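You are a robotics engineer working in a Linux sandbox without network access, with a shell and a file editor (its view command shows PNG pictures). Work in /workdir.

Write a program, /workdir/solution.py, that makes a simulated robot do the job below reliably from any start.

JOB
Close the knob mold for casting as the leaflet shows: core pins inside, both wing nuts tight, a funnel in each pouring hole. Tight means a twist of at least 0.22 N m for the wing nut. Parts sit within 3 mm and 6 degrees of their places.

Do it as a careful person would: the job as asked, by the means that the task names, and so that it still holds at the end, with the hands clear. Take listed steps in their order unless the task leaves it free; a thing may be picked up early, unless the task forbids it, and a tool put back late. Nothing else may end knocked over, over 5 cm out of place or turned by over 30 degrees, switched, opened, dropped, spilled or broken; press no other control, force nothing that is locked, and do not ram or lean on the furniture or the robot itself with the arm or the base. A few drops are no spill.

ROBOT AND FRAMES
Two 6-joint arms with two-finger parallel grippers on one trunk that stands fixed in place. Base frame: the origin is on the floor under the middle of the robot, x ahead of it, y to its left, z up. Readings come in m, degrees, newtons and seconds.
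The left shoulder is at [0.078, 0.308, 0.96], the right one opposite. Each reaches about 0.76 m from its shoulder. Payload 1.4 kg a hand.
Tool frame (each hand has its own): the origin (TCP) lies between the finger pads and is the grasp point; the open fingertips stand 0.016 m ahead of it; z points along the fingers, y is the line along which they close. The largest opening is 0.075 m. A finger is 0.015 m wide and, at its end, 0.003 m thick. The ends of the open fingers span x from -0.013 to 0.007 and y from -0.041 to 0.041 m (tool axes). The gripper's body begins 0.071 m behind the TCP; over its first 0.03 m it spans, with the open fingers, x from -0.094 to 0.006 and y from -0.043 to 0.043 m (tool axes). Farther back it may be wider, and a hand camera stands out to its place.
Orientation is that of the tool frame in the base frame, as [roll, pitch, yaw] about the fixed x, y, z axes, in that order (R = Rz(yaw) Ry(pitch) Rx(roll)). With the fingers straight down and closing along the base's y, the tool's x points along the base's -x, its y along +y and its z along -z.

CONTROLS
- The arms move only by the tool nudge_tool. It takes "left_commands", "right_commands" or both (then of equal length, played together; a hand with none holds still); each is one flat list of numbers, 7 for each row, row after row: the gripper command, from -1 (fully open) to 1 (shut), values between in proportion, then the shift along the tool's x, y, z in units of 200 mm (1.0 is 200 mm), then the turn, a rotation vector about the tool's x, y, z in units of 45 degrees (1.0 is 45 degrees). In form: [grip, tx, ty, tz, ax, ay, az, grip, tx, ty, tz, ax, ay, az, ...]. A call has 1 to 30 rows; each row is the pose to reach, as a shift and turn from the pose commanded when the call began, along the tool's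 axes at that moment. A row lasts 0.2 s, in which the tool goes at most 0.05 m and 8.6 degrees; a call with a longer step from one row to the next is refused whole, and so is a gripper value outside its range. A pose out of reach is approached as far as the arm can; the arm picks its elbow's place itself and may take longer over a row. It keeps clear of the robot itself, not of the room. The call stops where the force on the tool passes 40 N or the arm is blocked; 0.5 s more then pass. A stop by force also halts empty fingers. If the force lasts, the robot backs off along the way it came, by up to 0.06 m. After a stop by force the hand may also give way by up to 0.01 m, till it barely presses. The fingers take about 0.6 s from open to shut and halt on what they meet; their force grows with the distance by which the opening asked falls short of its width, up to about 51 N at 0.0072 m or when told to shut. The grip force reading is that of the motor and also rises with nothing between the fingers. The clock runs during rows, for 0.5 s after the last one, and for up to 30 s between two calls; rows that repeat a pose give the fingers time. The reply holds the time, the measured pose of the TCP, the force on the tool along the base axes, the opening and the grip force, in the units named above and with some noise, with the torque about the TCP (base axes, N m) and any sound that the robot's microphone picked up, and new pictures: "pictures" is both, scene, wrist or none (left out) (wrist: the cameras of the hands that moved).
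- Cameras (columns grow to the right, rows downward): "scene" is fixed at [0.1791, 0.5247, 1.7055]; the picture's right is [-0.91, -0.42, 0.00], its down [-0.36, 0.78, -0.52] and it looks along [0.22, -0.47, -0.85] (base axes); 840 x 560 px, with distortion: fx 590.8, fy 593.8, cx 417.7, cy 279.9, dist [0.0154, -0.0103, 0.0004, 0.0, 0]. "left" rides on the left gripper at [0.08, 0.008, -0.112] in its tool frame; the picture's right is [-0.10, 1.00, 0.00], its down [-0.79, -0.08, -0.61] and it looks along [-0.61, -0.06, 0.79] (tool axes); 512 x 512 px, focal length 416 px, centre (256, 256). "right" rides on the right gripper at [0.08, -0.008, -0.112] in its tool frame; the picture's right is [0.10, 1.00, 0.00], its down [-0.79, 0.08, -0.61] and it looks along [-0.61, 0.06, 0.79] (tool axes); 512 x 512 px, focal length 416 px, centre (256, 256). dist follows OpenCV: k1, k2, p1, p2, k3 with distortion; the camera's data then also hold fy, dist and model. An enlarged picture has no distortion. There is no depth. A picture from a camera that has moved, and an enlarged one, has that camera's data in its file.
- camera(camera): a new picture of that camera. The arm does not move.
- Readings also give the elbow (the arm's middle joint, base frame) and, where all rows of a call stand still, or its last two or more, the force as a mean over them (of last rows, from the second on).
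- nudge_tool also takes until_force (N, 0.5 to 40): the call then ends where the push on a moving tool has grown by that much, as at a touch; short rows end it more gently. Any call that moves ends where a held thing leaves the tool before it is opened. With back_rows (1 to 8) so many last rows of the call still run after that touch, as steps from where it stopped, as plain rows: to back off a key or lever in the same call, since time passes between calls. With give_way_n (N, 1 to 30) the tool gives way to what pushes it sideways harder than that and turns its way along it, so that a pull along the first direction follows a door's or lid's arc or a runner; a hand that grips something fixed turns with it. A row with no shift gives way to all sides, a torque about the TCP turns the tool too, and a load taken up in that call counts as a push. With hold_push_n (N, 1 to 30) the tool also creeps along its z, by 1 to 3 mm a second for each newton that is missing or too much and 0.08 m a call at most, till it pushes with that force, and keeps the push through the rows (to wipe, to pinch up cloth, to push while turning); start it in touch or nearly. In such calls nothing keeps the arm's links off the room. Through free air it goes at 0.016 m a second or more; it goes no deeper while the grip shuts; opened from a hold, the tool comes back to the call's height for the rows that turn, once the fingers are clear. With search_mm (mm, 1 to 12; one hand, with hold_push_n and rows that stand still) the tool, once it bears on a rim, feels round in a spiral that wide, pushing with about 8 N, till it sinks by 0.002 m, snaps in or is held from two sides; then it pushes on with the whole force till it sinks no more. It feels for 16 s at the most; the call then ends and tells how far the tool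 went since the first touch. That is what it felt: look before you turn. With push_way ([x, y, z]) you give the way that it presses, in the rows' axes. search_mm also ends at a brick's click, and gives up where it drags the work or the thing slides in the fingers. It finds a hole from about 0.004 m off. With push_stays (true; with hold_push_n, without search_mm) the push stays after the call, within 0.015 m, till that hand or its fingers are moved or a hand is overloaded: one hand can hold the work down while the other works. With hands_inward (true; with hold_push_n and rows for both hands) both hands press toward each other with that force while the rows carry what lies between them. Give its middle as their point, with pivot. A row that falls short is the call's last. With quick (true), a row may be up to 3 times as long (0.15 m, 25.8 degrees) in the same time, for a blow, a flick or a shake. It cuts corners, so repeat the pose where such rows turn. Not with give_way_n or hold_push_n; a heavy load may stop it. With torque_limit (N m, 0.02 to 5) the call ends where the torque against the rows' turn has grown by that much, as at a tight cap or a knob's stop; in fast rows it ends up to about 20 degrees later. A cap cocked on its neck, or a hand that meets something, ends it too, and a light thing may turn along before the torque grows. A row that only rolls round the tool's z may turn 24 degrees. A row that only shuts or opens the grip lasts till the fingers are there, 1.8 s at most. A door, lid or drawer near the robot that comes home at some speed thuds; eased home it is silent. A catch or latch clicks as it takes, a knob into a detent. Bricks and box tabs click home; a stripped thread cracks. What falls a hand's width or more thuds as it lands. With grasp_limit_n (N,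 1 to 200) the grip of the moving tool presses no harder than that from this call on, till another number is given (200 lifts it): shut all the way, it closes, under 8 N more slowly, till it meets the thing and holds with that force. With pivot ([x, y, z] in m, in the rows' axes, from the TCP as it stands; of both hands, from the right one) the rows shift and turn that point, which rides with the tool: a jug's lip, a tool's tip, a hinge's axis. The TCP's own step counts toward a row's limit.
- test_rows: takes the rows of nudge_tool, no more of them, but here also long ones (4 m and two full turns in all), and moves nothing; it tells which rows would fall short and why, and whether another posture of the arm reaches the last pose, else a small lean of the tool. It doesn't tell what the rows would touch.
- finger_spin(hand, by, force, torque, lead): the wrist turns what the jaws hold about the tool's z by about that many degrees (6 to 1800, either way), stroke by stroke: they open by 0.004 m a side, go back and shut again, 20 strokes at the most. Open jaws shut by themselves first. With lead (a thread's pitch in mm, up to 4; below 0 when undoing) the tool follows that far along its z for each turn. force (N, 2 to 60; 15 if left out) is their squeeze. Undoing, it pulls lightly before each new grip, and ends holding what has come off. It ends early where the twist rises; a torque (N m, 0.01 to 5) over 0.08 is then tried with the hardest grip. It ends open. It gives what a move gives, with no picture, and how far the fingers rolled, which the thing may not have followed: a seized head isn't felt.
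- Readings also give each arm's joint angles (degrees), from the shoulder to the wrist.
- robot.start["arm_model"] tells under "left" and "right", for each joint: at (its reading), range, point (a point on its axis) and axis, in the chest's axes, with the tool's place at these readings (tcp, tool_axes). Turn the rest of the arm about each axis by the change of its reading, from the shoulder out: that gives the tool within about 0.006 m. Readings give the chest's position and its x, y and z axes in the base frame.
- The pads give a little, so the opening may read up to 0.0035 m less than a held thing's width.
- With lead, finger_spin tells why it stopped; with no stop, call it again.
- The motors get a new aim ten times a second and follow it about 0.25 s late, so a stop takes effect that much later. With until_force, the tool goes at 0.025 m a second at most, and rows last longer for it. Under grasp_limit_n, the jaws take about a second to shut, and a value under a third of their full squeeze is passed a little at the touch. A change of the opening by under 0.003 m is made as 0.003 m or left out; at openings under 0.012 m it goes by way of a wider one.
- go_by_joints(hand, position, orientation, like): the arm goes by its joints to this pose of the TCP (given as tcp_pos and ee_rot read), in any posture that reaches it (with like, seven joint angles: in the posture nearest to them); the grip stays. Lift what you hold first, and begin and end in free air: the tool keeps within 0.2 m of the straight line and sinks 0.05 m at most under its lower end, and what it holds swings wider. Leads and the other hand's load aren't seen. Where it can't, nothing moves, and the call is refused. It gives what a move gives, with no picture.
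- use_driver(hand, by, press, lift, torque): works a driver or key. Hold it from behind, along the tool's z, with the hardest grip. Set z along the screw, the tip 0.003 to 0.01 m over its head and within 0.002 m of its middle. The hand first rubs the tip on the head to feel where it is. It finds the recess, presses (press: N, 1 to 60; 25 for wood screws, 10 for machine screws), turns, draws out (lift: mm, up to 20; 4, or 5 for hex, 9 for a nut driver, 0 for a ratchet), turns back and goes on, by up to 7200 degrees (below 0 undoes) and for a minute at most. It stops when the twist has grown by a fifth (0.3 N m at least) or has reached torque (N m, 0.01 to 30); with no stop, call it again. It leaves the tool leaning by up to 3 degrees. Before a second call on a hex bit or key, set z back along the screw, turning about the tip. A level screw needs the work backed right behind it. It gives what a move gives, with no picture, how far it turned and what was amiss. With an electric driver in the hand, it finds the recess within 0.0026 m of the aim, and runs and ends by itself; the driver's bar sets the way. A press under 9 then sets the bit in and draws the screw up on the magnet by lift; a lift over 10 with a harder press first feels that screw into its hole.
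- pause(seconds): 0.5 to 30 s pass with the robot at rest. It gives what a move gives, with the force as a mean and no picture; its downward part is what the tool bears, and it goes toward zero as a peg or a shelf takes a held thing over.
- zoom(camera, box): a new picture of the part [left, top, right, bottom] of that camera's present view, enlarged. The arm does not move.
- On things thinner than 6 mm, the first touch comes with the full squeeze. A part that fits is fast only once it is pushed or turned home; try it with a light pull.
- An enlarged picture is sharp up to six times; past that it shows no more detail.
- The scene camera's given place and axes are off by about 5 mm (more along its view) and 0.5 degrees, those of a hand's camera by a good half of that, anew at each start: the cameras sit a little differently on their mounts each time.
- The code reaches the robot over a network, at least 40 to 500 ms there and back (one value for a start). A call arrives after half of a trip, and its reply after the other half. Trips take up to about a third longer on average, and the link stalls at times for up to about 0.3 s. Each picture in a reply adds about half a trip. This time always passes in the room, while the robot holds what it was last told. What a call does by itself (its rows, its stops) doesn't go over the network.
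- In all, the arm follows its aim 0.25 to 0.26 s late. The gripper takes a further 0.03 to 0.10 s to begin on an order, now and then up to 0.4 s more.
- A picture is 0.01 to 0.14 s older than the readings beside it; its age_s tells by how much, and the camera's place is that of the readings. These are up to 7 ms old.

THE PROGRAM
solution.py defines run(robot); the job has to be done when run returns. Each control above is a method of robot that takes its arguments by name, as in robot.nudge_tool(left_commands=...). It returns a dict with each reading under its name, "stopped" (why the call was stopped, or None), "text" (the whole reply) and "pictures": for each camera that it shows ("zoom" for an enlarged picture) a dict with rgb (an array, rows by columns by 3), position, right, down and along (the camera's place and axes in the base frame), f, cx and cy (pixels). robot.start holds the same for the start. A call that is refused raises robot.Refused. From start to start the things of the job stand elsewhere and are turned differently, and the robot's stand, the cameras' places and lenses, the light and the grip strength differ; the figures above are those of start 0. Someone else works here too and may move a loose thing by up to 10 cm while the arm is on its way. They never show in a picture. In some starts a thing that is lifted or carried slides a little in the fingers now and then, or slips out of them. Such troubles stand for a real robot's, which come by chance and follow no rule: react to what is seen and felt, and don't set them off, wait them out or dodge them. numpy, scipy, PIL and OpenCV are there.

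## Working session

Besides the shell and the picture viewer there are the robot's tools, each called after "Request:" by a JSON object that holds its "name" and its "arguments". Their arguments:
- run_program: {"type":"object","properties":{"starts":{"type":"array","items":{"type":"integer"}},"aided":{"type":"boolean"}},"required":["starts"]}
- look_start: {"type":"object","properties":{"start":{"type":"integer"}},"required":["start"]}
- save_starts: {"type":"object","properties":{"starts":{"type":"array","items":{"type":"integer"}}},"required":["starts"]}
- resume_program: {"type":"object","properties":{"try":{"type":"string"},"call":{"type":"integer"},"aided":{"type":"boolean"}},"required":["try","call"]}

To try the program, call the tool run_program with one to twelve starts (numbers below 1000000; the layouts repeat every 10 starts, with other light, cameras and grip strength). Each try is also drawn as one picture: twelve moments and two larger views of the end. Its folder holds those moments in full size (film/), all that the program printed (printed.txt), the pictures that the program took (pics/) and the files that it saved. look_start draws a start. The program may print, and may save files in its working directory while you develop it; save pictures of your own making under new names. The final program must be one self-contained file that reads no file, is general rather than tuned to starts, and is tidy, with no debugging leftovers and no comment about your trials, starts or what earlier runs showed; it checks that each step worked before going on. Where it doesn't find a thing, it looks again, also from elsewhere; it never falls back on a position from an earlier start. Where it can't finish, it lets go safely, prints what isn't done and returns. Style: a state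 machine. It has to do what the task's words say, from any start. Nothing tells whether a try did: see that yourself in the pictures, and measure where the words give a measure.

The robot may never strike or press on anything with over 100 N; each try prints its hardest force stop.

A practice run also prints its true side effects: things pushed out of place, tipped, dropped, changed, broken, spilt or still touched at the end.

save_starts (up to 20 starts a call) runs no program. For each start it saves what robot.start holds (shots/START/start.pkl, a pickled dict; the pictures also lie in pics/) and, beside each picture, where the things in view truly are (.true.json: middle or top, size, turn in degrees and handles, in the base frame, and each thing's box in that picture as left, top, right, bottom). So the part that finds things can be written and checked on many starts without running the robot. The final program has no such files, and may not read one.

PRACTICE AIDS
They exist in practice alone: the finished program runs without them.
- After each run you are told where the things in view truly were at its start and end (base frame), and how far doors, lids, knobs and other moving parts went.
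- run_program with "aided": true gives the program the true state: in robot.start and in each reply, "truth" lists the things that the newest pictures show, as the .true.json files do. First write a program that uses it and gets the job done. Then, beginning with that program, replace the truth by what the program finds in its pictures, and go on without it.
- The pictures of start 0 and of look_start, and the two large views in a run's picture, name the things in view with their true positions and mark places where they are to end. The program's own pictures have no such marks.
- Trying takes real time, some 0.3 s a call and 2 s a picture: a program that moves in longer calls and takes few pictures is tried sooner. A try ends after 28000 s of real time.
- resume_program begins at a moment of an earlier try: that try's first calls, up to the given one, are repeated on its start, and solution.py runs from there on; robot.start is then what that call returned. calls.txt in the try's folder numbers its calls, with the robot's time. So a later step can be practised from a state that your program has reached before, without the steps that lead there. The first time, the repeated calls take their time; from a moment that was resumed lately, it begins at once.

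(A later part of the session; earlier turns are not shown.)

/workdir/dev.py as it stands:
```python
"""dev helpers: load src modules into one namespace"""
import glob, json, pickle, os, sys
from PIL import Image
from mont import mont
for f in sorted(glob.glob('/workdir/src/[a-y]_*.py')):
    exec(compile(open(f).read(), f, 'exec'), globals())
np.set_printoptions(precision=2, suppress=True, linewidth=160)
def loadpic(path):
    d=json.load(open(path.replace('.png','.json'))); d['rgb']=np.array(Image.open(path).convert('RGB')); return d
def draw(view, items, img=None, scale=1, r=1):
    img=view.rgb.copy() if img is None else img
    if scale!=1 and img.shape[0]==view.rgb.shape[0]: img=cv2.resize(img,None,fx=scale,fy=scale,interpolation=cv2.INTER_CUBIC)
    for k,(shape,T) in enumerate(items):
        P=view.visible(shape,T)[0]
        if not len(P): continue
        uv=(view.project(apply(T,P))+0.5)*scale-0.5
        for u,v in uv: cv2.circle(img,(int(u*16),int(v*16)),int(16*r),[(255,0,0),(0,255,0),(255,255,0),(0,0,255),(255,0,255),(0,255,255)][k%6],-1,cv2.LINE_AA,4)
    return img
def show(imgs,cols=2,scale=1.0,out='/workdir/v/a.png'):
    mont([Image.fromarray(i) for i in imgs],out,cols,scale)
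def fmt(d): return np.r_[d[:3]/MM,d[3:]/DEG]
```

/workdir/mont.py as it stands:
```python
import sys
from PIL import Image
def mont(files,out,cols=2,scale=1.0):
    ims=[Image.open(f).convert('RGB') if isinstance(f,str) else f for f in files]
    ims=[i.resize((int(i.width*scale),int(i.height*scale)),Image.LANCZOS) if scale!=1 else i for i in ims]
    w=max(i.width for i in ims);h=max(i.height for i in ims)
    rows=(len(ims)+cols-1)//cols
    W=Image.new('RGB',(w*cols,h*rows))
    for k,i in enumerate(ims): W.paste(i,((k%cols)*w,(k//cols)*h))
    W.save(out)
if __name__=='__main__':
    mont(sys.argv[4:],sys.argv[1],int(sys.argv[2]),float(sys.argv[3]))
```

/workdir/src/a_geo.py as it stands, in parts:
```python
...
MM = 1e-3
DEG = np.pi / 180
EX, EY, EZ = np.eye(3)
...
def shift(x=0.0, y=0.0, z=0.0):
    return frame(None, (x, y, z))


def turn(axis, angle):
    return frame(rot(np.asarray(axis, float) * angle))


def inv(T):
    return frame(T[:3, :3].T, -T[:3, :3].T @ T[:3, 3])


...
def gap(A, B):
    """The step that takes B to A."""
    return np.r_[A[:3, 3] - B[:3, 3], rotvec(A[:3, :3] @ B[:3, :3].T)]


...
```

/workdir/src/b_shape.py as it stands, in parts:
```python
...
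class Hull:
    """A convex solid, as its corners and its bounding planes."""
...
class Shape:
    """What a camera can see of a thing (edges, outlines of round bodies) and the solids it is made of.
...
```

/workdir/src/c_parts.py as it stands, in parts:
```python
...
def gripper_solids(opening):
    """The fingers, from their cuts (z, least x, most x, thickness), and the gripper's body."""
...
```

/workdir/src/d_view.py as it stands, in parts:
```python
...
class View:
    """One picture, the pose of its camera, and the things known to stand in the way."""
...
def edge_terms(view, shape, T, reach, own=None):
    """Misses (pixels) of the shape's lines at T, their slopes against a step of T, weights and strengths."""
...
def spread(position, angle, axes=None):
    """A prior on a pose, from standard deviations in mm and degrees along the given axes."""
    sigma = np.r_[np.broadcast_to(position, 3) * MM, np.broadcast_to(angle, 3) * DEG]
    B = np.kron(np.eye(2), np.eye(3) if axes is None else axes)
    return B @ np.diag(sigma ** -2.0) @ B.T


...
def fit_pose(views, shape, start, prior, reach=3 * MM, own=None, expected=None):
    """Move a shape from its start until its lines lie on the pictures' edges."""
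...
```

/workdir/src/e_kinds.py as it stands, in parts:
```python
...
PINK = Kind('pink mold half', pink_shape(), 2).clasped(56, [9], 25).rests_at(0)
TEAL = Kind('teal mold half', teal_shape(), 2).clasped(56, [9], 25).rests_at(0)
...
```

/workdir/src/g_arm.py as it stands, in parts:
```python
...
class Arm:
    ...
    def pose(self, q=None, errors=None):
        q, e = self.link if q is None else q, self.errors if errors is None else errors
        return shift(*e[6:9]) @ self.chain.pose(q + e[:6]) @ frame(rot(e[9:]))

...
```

```bash
cd /workdir && grep -v sighting runs/011_start7/log.txt | cut -c1-220 | sed 's/  */ /g'
```

```text
[16 53s] right mount 0.967 [ 1.5 -1.7 1.6 -0.1 0.5 -0.3] [-0.23 0.57 -0.01 -1.83 1.21 1.06] [-9.7 0.5 -0.1 -0.2 -0. -0.1] [0.55 0.59 0.82 0.62 0.65 0.33]
[33 108s] left mount 0.9717 [ 0. -0.3 1.2 0.6 0.5 0.4] [ 0.31 0.35 0.48 4.63 1.74 -2.71] [19.4 -2.1 -5. -0.4 -0. 0.1] [2.08 1.01 0.89 1.03 0.39 0.96 0.43]
[33 108s] SAVED cal
[33 108s] ===== pink mold half left 0 True
[35 117s] spot pink mold half 0.9905 472 [-4. 1. -1.8 0.3 0.5 -0.1]
[37 121s] at take [-0.4 -0.3 -0.2 0. 0.1 0.2]
[39 125s] closed 0.0536 33.3 [-0.4 -0.3 -1.2 0. 0.1 0.2]
[41 126s] load 0.5347 417 [-1.6 0.6 2. -2. -2.9 -0.6]
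[42 130s] <nudge_tool> {} stopped in row 5 (left hand): the held thing left the tool; the commanded pose is now the measured one stopped in row 5 (left hand): the held thing left the tool; the commanded pose is now th
[43 130s] load 0.256 300 [-1.8 1.8 0.3 3.2 -4.5 0.2]
[46 140s] mold 0.9912 114 [-1.4 -0.6 -0.8 -0.5 0. -0.1]
[46 140s] load 0.214 292 [ 0.6 -0.6 0.9 0.7 -0. 0.7]
[46 140s] hover error [ 2.8 -0.2 2. 0.5 -0.3 0.5]
[48 142s] mold 0.9911 112 [ 1.1 -0.1 1.3 -0.1 0. 0.1]
[48 142s] load 0.3876 269 [ 0.4 -0.5 3.4 -1.6 0.4 -0.2]
[48 142s] hover error [-0.4 -1.3 -1. -0.1 0.1 -0.2]
[50 145s] mold 1 94 [ 0.3 0. 0.3 -0. 0. 0.1]
[50 145s] load 0.3814 288 [-0.8 0.1 -1.8 -0.3 -2.3 -0.1]
[50 145s] hover error [-2.3 2.3 -2.1 0.5 0.3 -0.4]
[52 147s] mold 1 94 [-0.8 -0. -0.3 0.1 -0. -0.1]
[52 147s] load 0.3965 295 [-0.5 -0.8 1.1 -0.7 -0.4 0.2]
[52 147s] hover error [-1. 1.4 -0.5 0. 0.4 0.1]
[53 149s] down -2 [ 1.8 -1.6 0.8 -0.4 -0.5 -0.1] [0.4 2. 3.3]
[54 151s] down -6 [ 1.9 -1.7 0.4 -0.4 -0.5 -0.1] [-0.3 0.6 5.9]
[55 151s] mold 0.9911 112 [-1. -1.1 -2.3 -0. -0.1 -0.1]
[55 151s] load 0.1435 267 [ 0.5 -0.6 0.2 1.1 1. 0.4]
[55 151s] seen [ 3. -0.5 2.7 -0.4 -0.4 0.1] [[248.0, 315.0, 765.0, 51.0, 0]] [[375.0, 85.0, 795.0, -90.0, 0]]
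[59 156s] mold 1 133 [-0.3 -0.4 2.2 -0.1 0.4 -0.2]
[59 156s] PLACED pink mold half 0.4129 [-0. -0.9 1.2 -0.3 -1.9 -0.3] [[248.0, 315.0, 765.0, 51.0, 0]] [[375.0, 85.0, 795.0, -90.0, 0]]
[59 156s] SAVED pink
[59 156s] ===== core pin left 0.7004 True
[61 162s] spot core pin 0.8253 145 [-3.1 2.2 -3.1 0.1 0.3 0. ]
[63 166s] at take [-0.7 -0.1 0.4 0. 0. 0.1]
[65 169s] closed 0.0108 28.0 [-0.9 -0.2 -0.9 -0.2 -0.1 0.2]
[67 171s] load 0.9474 64 [-0.3 -0.2 2.7 -0.1 0.5 0. ]
[70 177s] mold 0.4369 663 [ 3.5 0.9 -0.6 -0. -0.3 0.2]
[70 177s] load 0.9067 63 [-0.2 -0.1 0.4 0.2 0.2 -0. ]
[73 181s] mold 0.2406 688 [-1.1 -1.9 -2.9 -0.6 1. 0.7]
[73 181s] load 0.8904 64 [ 0.1 0. -0.3 -0. -0.2 0. ]
[73 181s] hover error [ 0.5 0.9 0.3 -0.2 -0.1 0.1]
[76 184s] mold 0.3207 686 [ 1.1 -1.3 -3.3 -0.1 -0.9 -0.1]
[76 184s] load 0.88 63 [-0.1 -0. 0.2 0.1 0.1 -0. ]
[76 184s] hover error [-0.6 0.4 0. 0.1 0.1 -0. ]
[79 187s] mold 0.3938 675 [-2.3 0.2 -0.2 0.2 1.3 0. ]
[79 187s] load 0.8202 64 [ 0. -0. -0.1 0. -0.1 -0. ]
[79 187s] hover error [ 0.5 0.5 -0.6 0.1 -0. 0. ]
[82 190s] mold 0.4476 676 [-1.8 0.6 0.5 0.3 0.6 0. ]
[82 190s] load 0.7929 58 [-0. 0. 0.1 -0.1 0. 0. ]
[82 190s] hover error [ 1.8 -0.8 -0.1 -0.3 -0.7 -0. ]
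[83 193s] down 4.4 [-1.7 0.4 3. -0. 0.2 -0. ] [ 0.1 -0.2 0.6]
[84 195s] down -6 [-0.9 0.3 -6.4 0.1 0.2 -0. ] [-0.1 0.5 0.9]
[86 195s] mold 0.4282 646 [ 0. -0.5 -0.6 -0.3 -0.1 0.1]
[86 195s] load 0.9111 45 [ 0.2 0.1 -0.3 -0.2 0. 0. ]
[86 195s] seen [-0.7 1. -5.4 0.4 0.1 -0. ] [[248.0, 315.0, 765.0, 51.0, 0], [374.0, 111.0, 783.0, -91.0, 1], [242.0, 130.0, 766.0, -57.0, 0]] [[375.0, 85.0, 795.0, -90.0, 0]]
[90 201s] mold 0.5901 599 [-0.5 -0. 0.3 0.1 -0.1 -0.1]
[90 201s] PLACED core pin 0.4944 [-0.9 -1. -0.9 -0.1 -0.5 0. ] [[248.0, 315.0, 765.0, 51.0, 0], [374.0, 110.0, 781.0, -91.0, 0], [242.0, 130.0, 766.0, -57.0, 0]] [[375.0, 85.0, 795.0, -90.0, 0]]
[90 201s] ===== core pin left 0.7005 True
[92 205s] spot core pin 0.8057 146 [-0.9 -2.1 -0.6 -0. 0. -0. ]
[94 209s] at take [-0.1 0.7 -0.6 0.3 -0. 0. ]
[96 212s] closed 0.0108 27.4 [-0.2 0.8 -1.5 0.2 -0.1 0. ]
[98 214s] load 0.8291 66 [ 0.5 -0.1 1.6 -0.5 0.3 0. ]
[101 218s] mold 0.4435 725 [ 1.1 0.8 -3.3 -1.9 -0.2 0.6]
[101 218s] load 0.8718 66 [-0.2 -0.2 0.2 0.3 -0. -0. ]
[104 222s] mold 0.4078 607 [-0.1 -1.3 0.7 -1. 0.2 0.4]
[104 222s] load 0.8502 61 [ 0.1 0.1 -0.1 -0.2 -0. 0. ]
[104 222s] hover error [ 0.8 0.1 -0.3 0.9 -0.4 0. ]
[107 225s] mold 0.4506 617 [-0.6 -0.1 0.3 0.6 0.1 -0.4]
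[107 225s] load 0.8051 57 [ 0.1 -0. -0. 0. 0.1 -0. ]
[107 225s] hover error [ 0.1 1.6 -0.8 -0.5 0.1 -0. ]
[110 228s] mold 0.4497 628 [-1.5 0.4 -1.4 0.5 0.1 0. ]
[110 228s] load 0.841 57 [ 0. -0. -0. 0. 0. -0.]
[110 228s] hover error [ 0.2 1. 1.6 -0.3 0.1 0. ]
[113 231s] mold 0.3828 640 [ 0.2 -0.7 -1.3 -0.5 -0. 0.6]
[113 231s] load 0.807 64 [-0. -0.1 -0.1 0.2 -0.1 -0. ]
[113 231s] hover error [-0.4 -1. -0.4 -0.2 0.1 -0.2]
[114 235s] down 4.4 [-1.9 1.8 2.3 0.2 0.2 0.1] [-1.5 1.4 0.1]
[115 236s] down -6 [-0.6 0.7 -5.5 0.2 -0. -0. ] [0. 0.9 3. ]
[117 236s] mold 0.3551 525 [-0. -1.1 -2.1 -1. 0. 0.6]
[117 236s] load 0.9067 63 [-0. 0. 0.1 -0. 0.1 0. ]
[117 236s] seen [-0.6 0.7 -5.6 0.3 -0.1 -0. ] [[248.0, 315.0, 765.0, 51.0, 0], [374.0, 110.0, 781.0, -91.0, 0], [373.0, 63.0, 781.0, -90.0, 2]] [[375.0, 85.0, 795.0, -90.0, 0]]
[121 242s] mold 0.5544 531 [ 0.5 -0.3 0.9 -0.2 -0.1 -0. ]
[121 242s] PLACED core pin 0.2642 [ 0.3 -0.7 0. 0.4 0.1 -0. ] [[248.0, 315.0, 765.0, 51.0, 0], [374.0, 110.0, 781.0, -91.0, 0], [373.0, 63.0, 781.0, -90.0, 0]] [[375.0, 85.0, 795.0, -90.0, 0]]
[121 242s] SAVED core
[121 242s] ===== teal mold half left 0.006427 True
[123 249s] spot teal mold half 0.9959 268 [-2.1 3. -6.5 0.3 0.2 -0.5]
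[125 253s] at take [ 0. 0.3 0.4 0.1 0. -0. ]
[127 257s] closed 0.0536 31.1 [-1.2 0.2 -1.7 0.1 0.2 -0.1]
[129 258s] load 0.6746 216 [-2.1 -0.2 2.4 -0.4 -2. -0.2]
[131 265s] mold 0.6453 169 [ 2.7 1.5 -0.9 -1.7 0. -1.4]
[131 265s] load 0.7513 218 [-0.8 0.6 5.3 -0.5 -1.8 -0.5]
[133 268s] mold 0.8625 80 [-1.7 -1.4 -0.3 -0. 0. 0.7]
[133 268s] load 0.712 218 [ 0.1 0. -0. -0.1 -0.2 -0.1]
[133 268s] hover error [ 0.3 3. -1.2 0.5 0.5 -0.6]
[135 271s] mold 0.9125 80 [ 1.6 -1.9 1.1 -0.2 -0.5 -0.2]
[135 271s] load 0.733 218 [-0.1 0. 0. -0. 0.1 0. ]
[135 271s] hover error [-2.4 2.8 -2.7 0.4 0.7 0.2]
[137 273s] mold 0.8471 131 [-0. -0.1 -0.9 -0.9 0.1 -0. ]
[137 273s] load 0.4793 220 [ 0.8 -0.5 2.4 2.1 -0.3 -0.6]
[137 273s] hover error [-0.4 0.2 -1.3 0.8 2.1 0.6]
[138 275s] down 6 [-0.1 0.8 6.6 0.1 0.1 -0.1] [ 3.2 -2.2 -1.9]
[139 277s] down -6 [-0.6 -0.5 -5.1 0.2 0.2 -0.1] [-0.8 1.8 -0.6]
[140 277s] mold 0.6264 133 [-0. -0.7 -2.5 0.6 -0.3 -0.3]
[140 277s] load 0.7062 187 [-0.9 0.5 2.3 -1.9 -0.1 0.6]
[140 277s] seen [ 0.1 -0.3 -4.9 -0.6 -1.4 -0.3] [[376.0, 88.0, 795.0, -92.0, 3]] [[375.0, 85.0, 795.0, -90.0, 0]]
[144 282s] mold 0.8457 263 [-0.8 2.7 3.3 2.7 0.3 0.4]
[144 282s] PLACED teal mold half 0.528 [ 1.5 0.6 -3.2 -0.3 -4.2 0.3] [[373.0, 87.0, 792.0, -91.0, 15]] [[375.0, 85.0, 795.0, -90.0, 0]]
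[144 282s] SAVED teal
[144 282s] ===== clamp plate right 0.5862 True
[148 298s] spot clamp plate 0.9886 176 [-1.4 -2.5 -5. -0.5 -0.2 0. ]
[151 303s] at take [ 0.7 -0.6 -1.1 -0.2 -0.2 -0.2]
[153 307s] closed 0.0497 26.4 [ 0.7 -1. -1.2 -0.3 -0.3 -0.2]
[155 308s] load 0.9497 179 [-1.3 0.2 0.3 -0.2 -0.5 0.2]
[157 319s] <nudge_tool> {} None right hand out of reach, approached as far as the arm can: row 6 (row 6: joint 4, 6 at its end (1 is at the shoulder); short by 0.007 m and 3.0 degrees)
[158 319s] mold 0.4762 298 [-4.5 -3.7 -3.4 -0.5 -0.3 -1.1]
[158 319s] load 0.9337 181 [ 0.5 -0.2 6.6 1. -0.6 -0.3]
[159 322s] <nudge_tool> {} None right hand out of reach, approached as far as the arm can: row 3 (row 3: joint 6 at its end (1 is at the shoulder); short by 0.008 m and 4.0 degrees)
[160 322s] mold 0.4913 399 [ 0.6 -3.6 -4.6 -0.9 0.6 -0.2]
[160 322s] load 0.9282 181 [-0.4 0.1 0.3 -0.1 -0. 0. ]
[160 322s] hover error [ 0.03 0.08 0.02 0.36 -0.2 0.47]
[161 326s] <nudge_tool> {} None right hand out of reach, approached as far as the arm can: row 9 (row 9: joint 6 at its end (1 is at the shoulder); short by 0.014 m and 5.0 degrees)
[162 326s] mold 0.4084 546 [ 1.6 -0.3 1.2 -0.1 -1.9 0.1]
[162 326s] load 0.9061 181 [ 0.1 0. -0. -0.1 -0. 0. ]
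[162 326s] hover error [ 0.03 0.09 0.04 0.43 -0.23 0.5 ]
[163 330s] <nudge_tool> {} None right hand out of reach, approached as far as the arm can: row 13 (row 13: joint 6 at its end (1 is at the shoulder); short by 0.008 m and 4.0 degrees)
[164 330s] mold 0.5068 499 [ 1.1 -0.3 -3. 1.3 -0.8 -0.6]
[164 330s] load 0.9399 183 [-1. -0.1 4.2 0.2 0.2 -0.1]
[164 330s] hover error [ 0.03 0.1 0.05 0.47 -0.28 0.51]
[165 336s] <nudge_tool> {} None right hand out of reach, approached as far as the arm can: row 17 (row 17: joint 6 at its end (1 is at the shoulder); short by 0.006 m and 4.0 degrees)
[166 336s] mold 0.4356 462 [-0.8 0. 3.1 -0.3 -0.2 0.5]
[166 336s] load 0.9344 183 [-0. 0. 0. 0.1 0. -0. ]
[166 336s] hover error [ 0.04 0.1 0.05 0.47 -0.31 0.5 ]
[168 347s] <nudge_tool> {} None right hand out of reach, approached as far as the arm can: row 10 (row 10: joint 6 at its end (1 is at the shoulder); short by 0.003 m and 3.0 degrees)
[168 347s] down 18 [ 0.06 0.08 0.08 0.43 -0.37 0.47] [-5.2 -7.3 -1.8]
[170 358s] down 8 [ 0.06 0.09 0.07 0.43 -0.37 0.48] [-4.2 -6.6 -2.2]
[171 358s] mold 0.3553 378 [-1.3 -0.3 -0.4 -0.1 0.2 -0.4]
[171 358s] load 0.9344 183 [-0. 0. 0. -0. -0. 0.]
[171 358s] seen [ 0.06 0.09 0.07 0.43 -0.38 0.48] [[427.0, 165.0, 886.0, 119.0, 33]] [[375.0, 85.0, 795.0, -90.0, 0]]
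[173 363s] <nudge_tool> {} None heard: thud
[174 365s] <nudge_tool> {} None right hand out of reach, approached as far as the arm can: row 4 (row 4: joint 4 at its end (1 is at the shoulder); short by 0.006 m and 3.0 degrees)
[175 365s] mold 0 0 [0. 0. 0. 0. 0. 0.]
[175 365s] PLACED clamp plate 0 [0. 0. 0. 0. 0. 0.] [[236.0, 296.0, 812.0, 172.0, 146]] [[375.0, 85.0, 795.0, -90.0, 0]]
[175 365s] SAVED clamp
```

```bash
cd /workdir/runs/011_start7 && python3 ../../mont.py ../../v/a.png 4 0.75 t0035* t0041* t0043* t0067* t0123* t0129* t0131* t0155*
```

```text
(no output)
```

View /workdir/v/a.png

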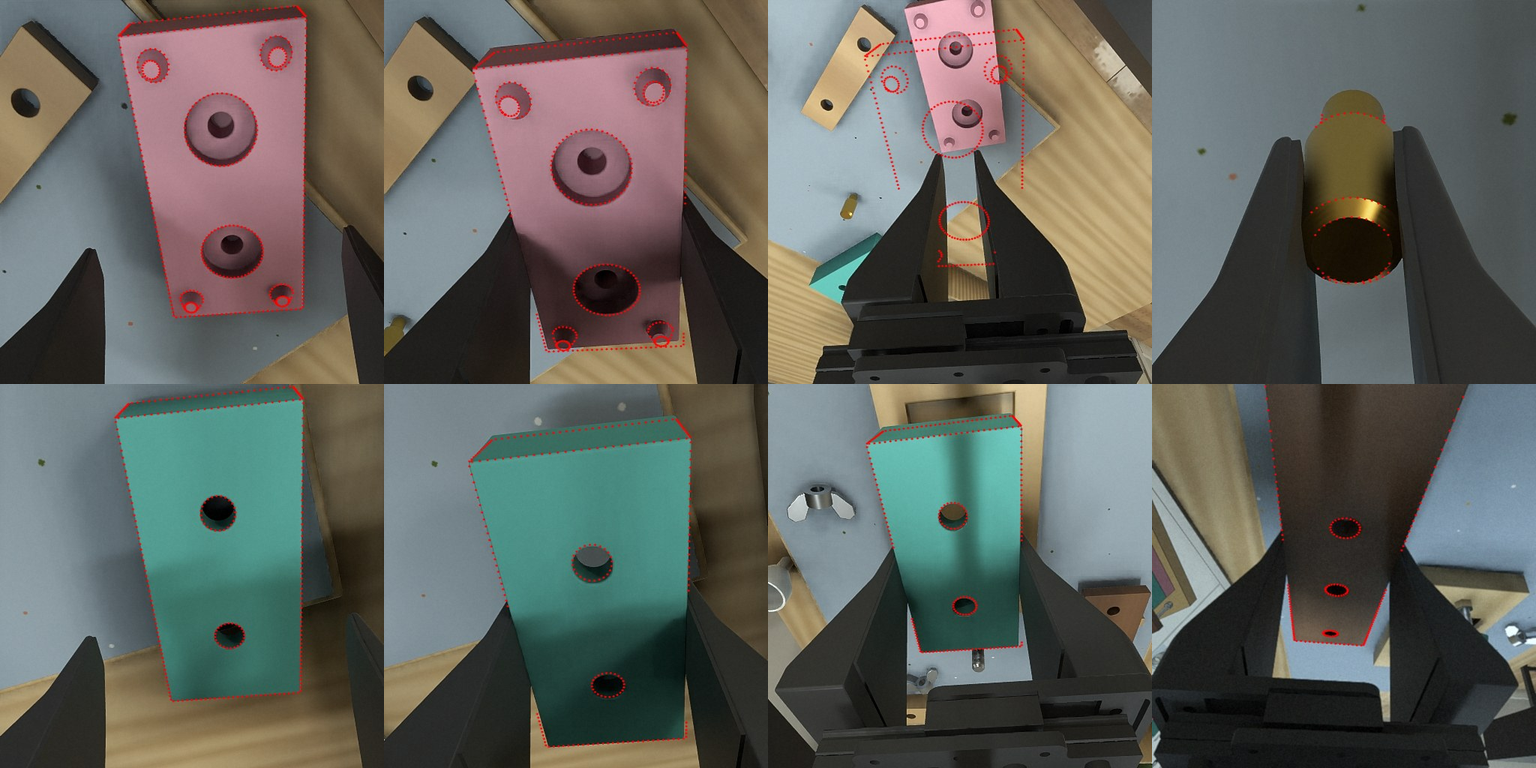

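```bash
cd /workdir && df -h . | tail -1; ls runs/011_start7/pics | sed -n 1,60p | grep png | tr '\n' ' '; cat runs/011_start7/pics/042_zoom.json | tr -d '\n ' | cut -c1-500; echo; cat > t.py <<'E'
from dev import *
import glob
st=pickle.load(open('runs/011_start7/state_cal.pkl','rb')); X=st['arms'][0]['mount']
ims=[]
for n,k in (('042',PINK),('130',TEAL),('132',TEAL)):
    p=loadpic(glob.glob(f'runs/011_start7/pics/{n}_*.png')[0]); v=View(p,X); v.screens=[(0,gripper_solids(0.0536),np.eye(4),MM)]
    T0=inv(k.grasps[0].pose); G=[g for g in k.grasps if abs(g.pose[2,2]+1)<1e-6 and abs(g.pose[0,3])<1e-6][0]; T0=inv(G.pose)
    res=[]
    for a in range(-12,13,4):
      for dz in (-3,0,3,6,9):
        T=shift(z=dz*MM)@turn(EY,a*DEG)@T0
        f=fit_pose([v],k.shape,T,spread(10,10),4*MM); res.append((f.support,a,dz,f.pose))
    res.sort(key=lambda r:-r[0]); print(n,[(round(r[0],2),r[1],r[2]) for r in res[:35:3]],fmt(gap(res[0][3],T0)))
    ims.append(draw(v,[(k.shape,res[0][3])]))
show(ims,3,0.9)
E
python3 t.py
```

```text
/dev/vda        252G  1.8G   80G   3% /
000_left.png 000_right.png 000_scene.png 006_right.png 009_right.png 013_right.png 016_right.png 020_right.png 023_right.png 027_left.png 030_left.png 033_left.png 037_left.png 040_left.png 043_left.png 047_left.png 050_zoom.png 057_zoom.png 060_left.png 064_left.png 066_left.png 068_left.png 071_left.png 074_left.png 079_left.png 081_zoom.png 088_zoom.png 091_left.png 092_zoom.png 094_left.png cat: runs/011_start7/pics/042_zoom.json: No such file or directory
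Traceback (most recent call last):
  File "/workdir/t.py", line 6, in <module>
    p=loadpic(glob.glob(f'runs/011_start7/pics/{n}_*.png')[0]); v=View(p,X); v.screens=[(0,gripper_solids(0.0536),np.eye(4),MM)]
              ~~~~~~~~~~~~~~~~~~~~~~~~~~~~~~~~~~~~~~~~~~~~^^^
IndexError: list index out of range
```

View /workdir/v/a.png

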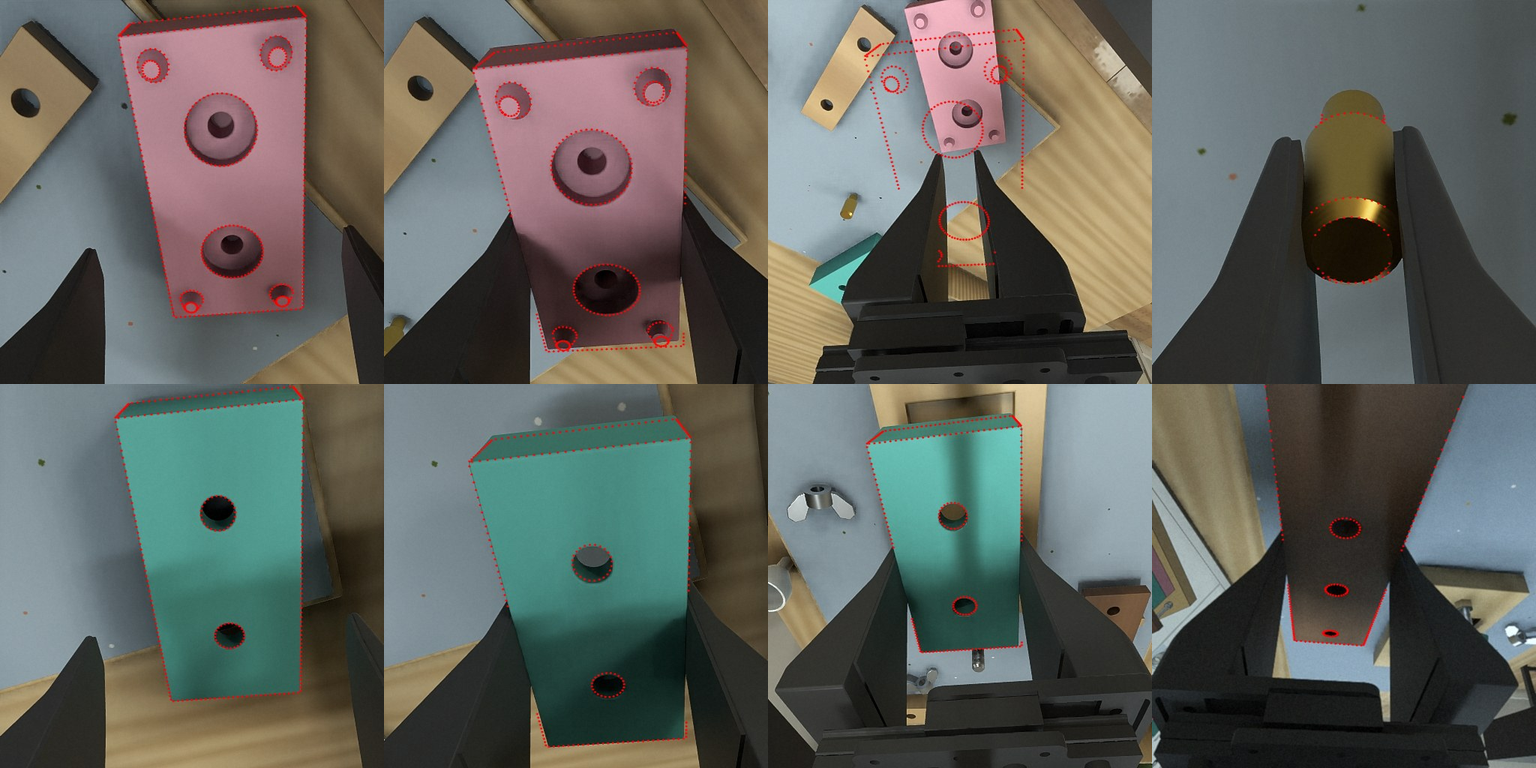

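```bash
cd /workdir && rm v/a.png; N=$(ls runs/011_start7/pics | grep png | tail -n +4 | sed -n '15p;16p;17p;44,50p' | tr '\n' ' '); echo $N; ls runs/011_start7/t0*jpg | wc -l; ls runs/011_start7/pics | grep png | tail -19 | tr '\n' ' '
```

```text
057_zoom.png 060_left.png 064_left.png 132_left.png 133_zoom.png 135_left.png 136_zoom.png 138_left.png 139_zoom.png 143_left.png
57
144_zoom.png 148_left.png 151_zoom.png 157_zoom.png 160_left.png 162_left.png 164_left.png 166_left.png 169_left.png 174_left.png 179_right.png 186_right.png 190_right.png 192_right.png 194_right.png 196_right.png 199_right.png 205_right.png 209_right.png 
```

```bash
cd /workdir && sed -i "s/('042',PINK),('130',TEAL),('132',TEAL)/('057',PINK),('157',TEAL),('160',TEAL)/" t.py && python3 t.py
```

```text
057 [(0.56, -4, 0), (0.55, -4, -3), (0.54, 8, 3), (0.54, 4, -3), (0.52, -8, 3), (0.49, 4, 6), (0.41, 4, 9), (0.4, -12, 6), (0.38, -4, 9), (0.37, 12, 3), (0.33, 12, 0), (0.3, 12, 6)] [-1.86  0.1   1.85 -0.59 -1.6  -0.24]
157 [(0.67, 0, -3), (0.66, -8, -3), (0.65, 4, -3), (0.65, 0, 3), (0.53, -12, 0), (0.48, -12, 6), (0.47, -8, 6), (0.39, -12, -3), (0.37, 8, 9), (0.36, 0, 6), (0.33, 12, 3), (0.3, 4, 9)] [-3.41 -0.28  0.68 -0.36 -2.22 -0.32]
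160 [(0.74, 4, 3), (0.73, -4, 3), (0.72, -4, 6), (0.71, -4, -3), (0.7, 8, 0), (0.68, 8, 3), (0.58, -8, 9), (0.55, -12, 0), (0.49, 12, 3), (0.45, 4, 9), (0.42, 8, -3), (0.35, 12, 6)] [-4.24  0.3   6.   -0.94 -4.09 -0.82]
```

View /workdir/v/a.png

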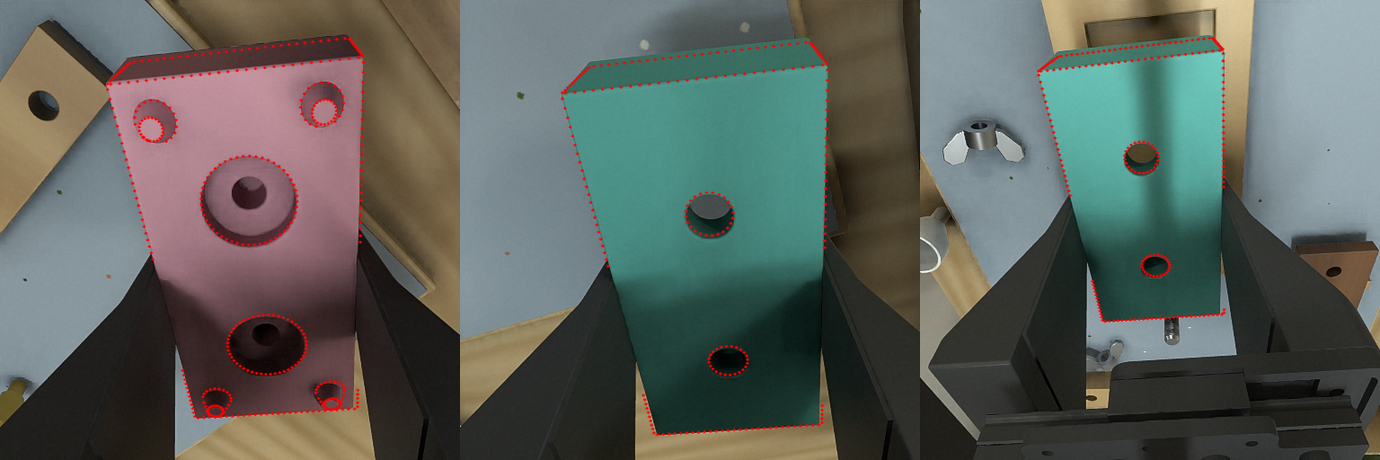

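```bash
cd /workdir && cat > t.py <<'E'
from dev import *
import glob,copy
st=pickle.load(open('runs/011_start7/state_cal.pkl','rb')); X=st['arms'][0]['mount']
def scaled(sh,s):
    o=Shape(); o.edges=sh.edges.copy(); o.edges[:,:3]*=s; o.hulls=[Hull(h.corners*s) for h in sh.hulls]; return o
for n,k in (('057',PINK),('157',TEAL),('160',TEAL),('166',TEAL)):
    p=loadpic(glob.glob(f'runs/011_start7/pics/{n}_*.png')[0]); v=View(p,X); v.screens=[(0,gripper_solids(0.0536),np.eye(4),MM)]
    G=[g for g in k.grasps if abs(g.pose[2,2]+1)<1e-6 and abs(g.pose[0,3])<1e-6][0]; T0=shift(z=(2 if n<'160' else 6)*MM)@inv(G.pose)
    res=[]
    for sy in (1,0.98,0.97,0.96,0.95,0.94):
      for sx in (1,1.01,1.02):
        sh=scaled(k.shape,np.array([sx,sy,sx]))
        f=fit_pose([v],sh,T0,spread(10,10),5*MM); f=fit_pose([v],sh,f.pose,spread(10,10),2*MM)
        m=edge_terms(v,sh,f.pose,3)[0]
        res.append((np.mean(np.minimum(m**2,1))**.5,f.support,sx,sy,f.pose))
    res.sort(key=lambda r:r[0]); print(n,[tuple(round(float(x),2) for x in r[:4]) for r in res[:4]],fmt(gap(res[0][4],inv(G.pose))))
E
python3 t.py
```

```text
057 [(0.54, 0.97, 1.02, 0.98), (0.54, 0.97, 1.01, 0.97), (0.55, 0.97, 1.0, 0.96), (0.58, 0.91, 1.0, 0.97)] [-1.47 -0.38  1.92  0.08 -0.01  0.18]
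157 [(0.46, 0.97, 1.01, 0.97), (0.46, 0.97, 1.0, 0.96), (0.57, 0.95, 1.0, 0.97), (0.58, 0.95, 1.01, 0.98)] [-2.17 -0.28 -0.73 -0.03 -0.21 -0.16]
160 [(0.36, 0.99, 1.0, 0.96), (0.36, 0.99, 1.01, 0.97), (0.37, 0.99, 1.02, 0.98), (0.47, 1.0, 1.02, 0.97)] [-2.01 -0.16  3.04 -0.12 -1.75 -0.07]
166 [(0.38, 1.0, 1.0, 0.96), (0.38, 1.0, 1.01, 0.97), (0.39, 0.99, 1.02, 0.98), (0.44, 1.0, 1.02, 0.97)] [-2.31 -0.2   8.24 -0.04 -2.74 -0.05]
```

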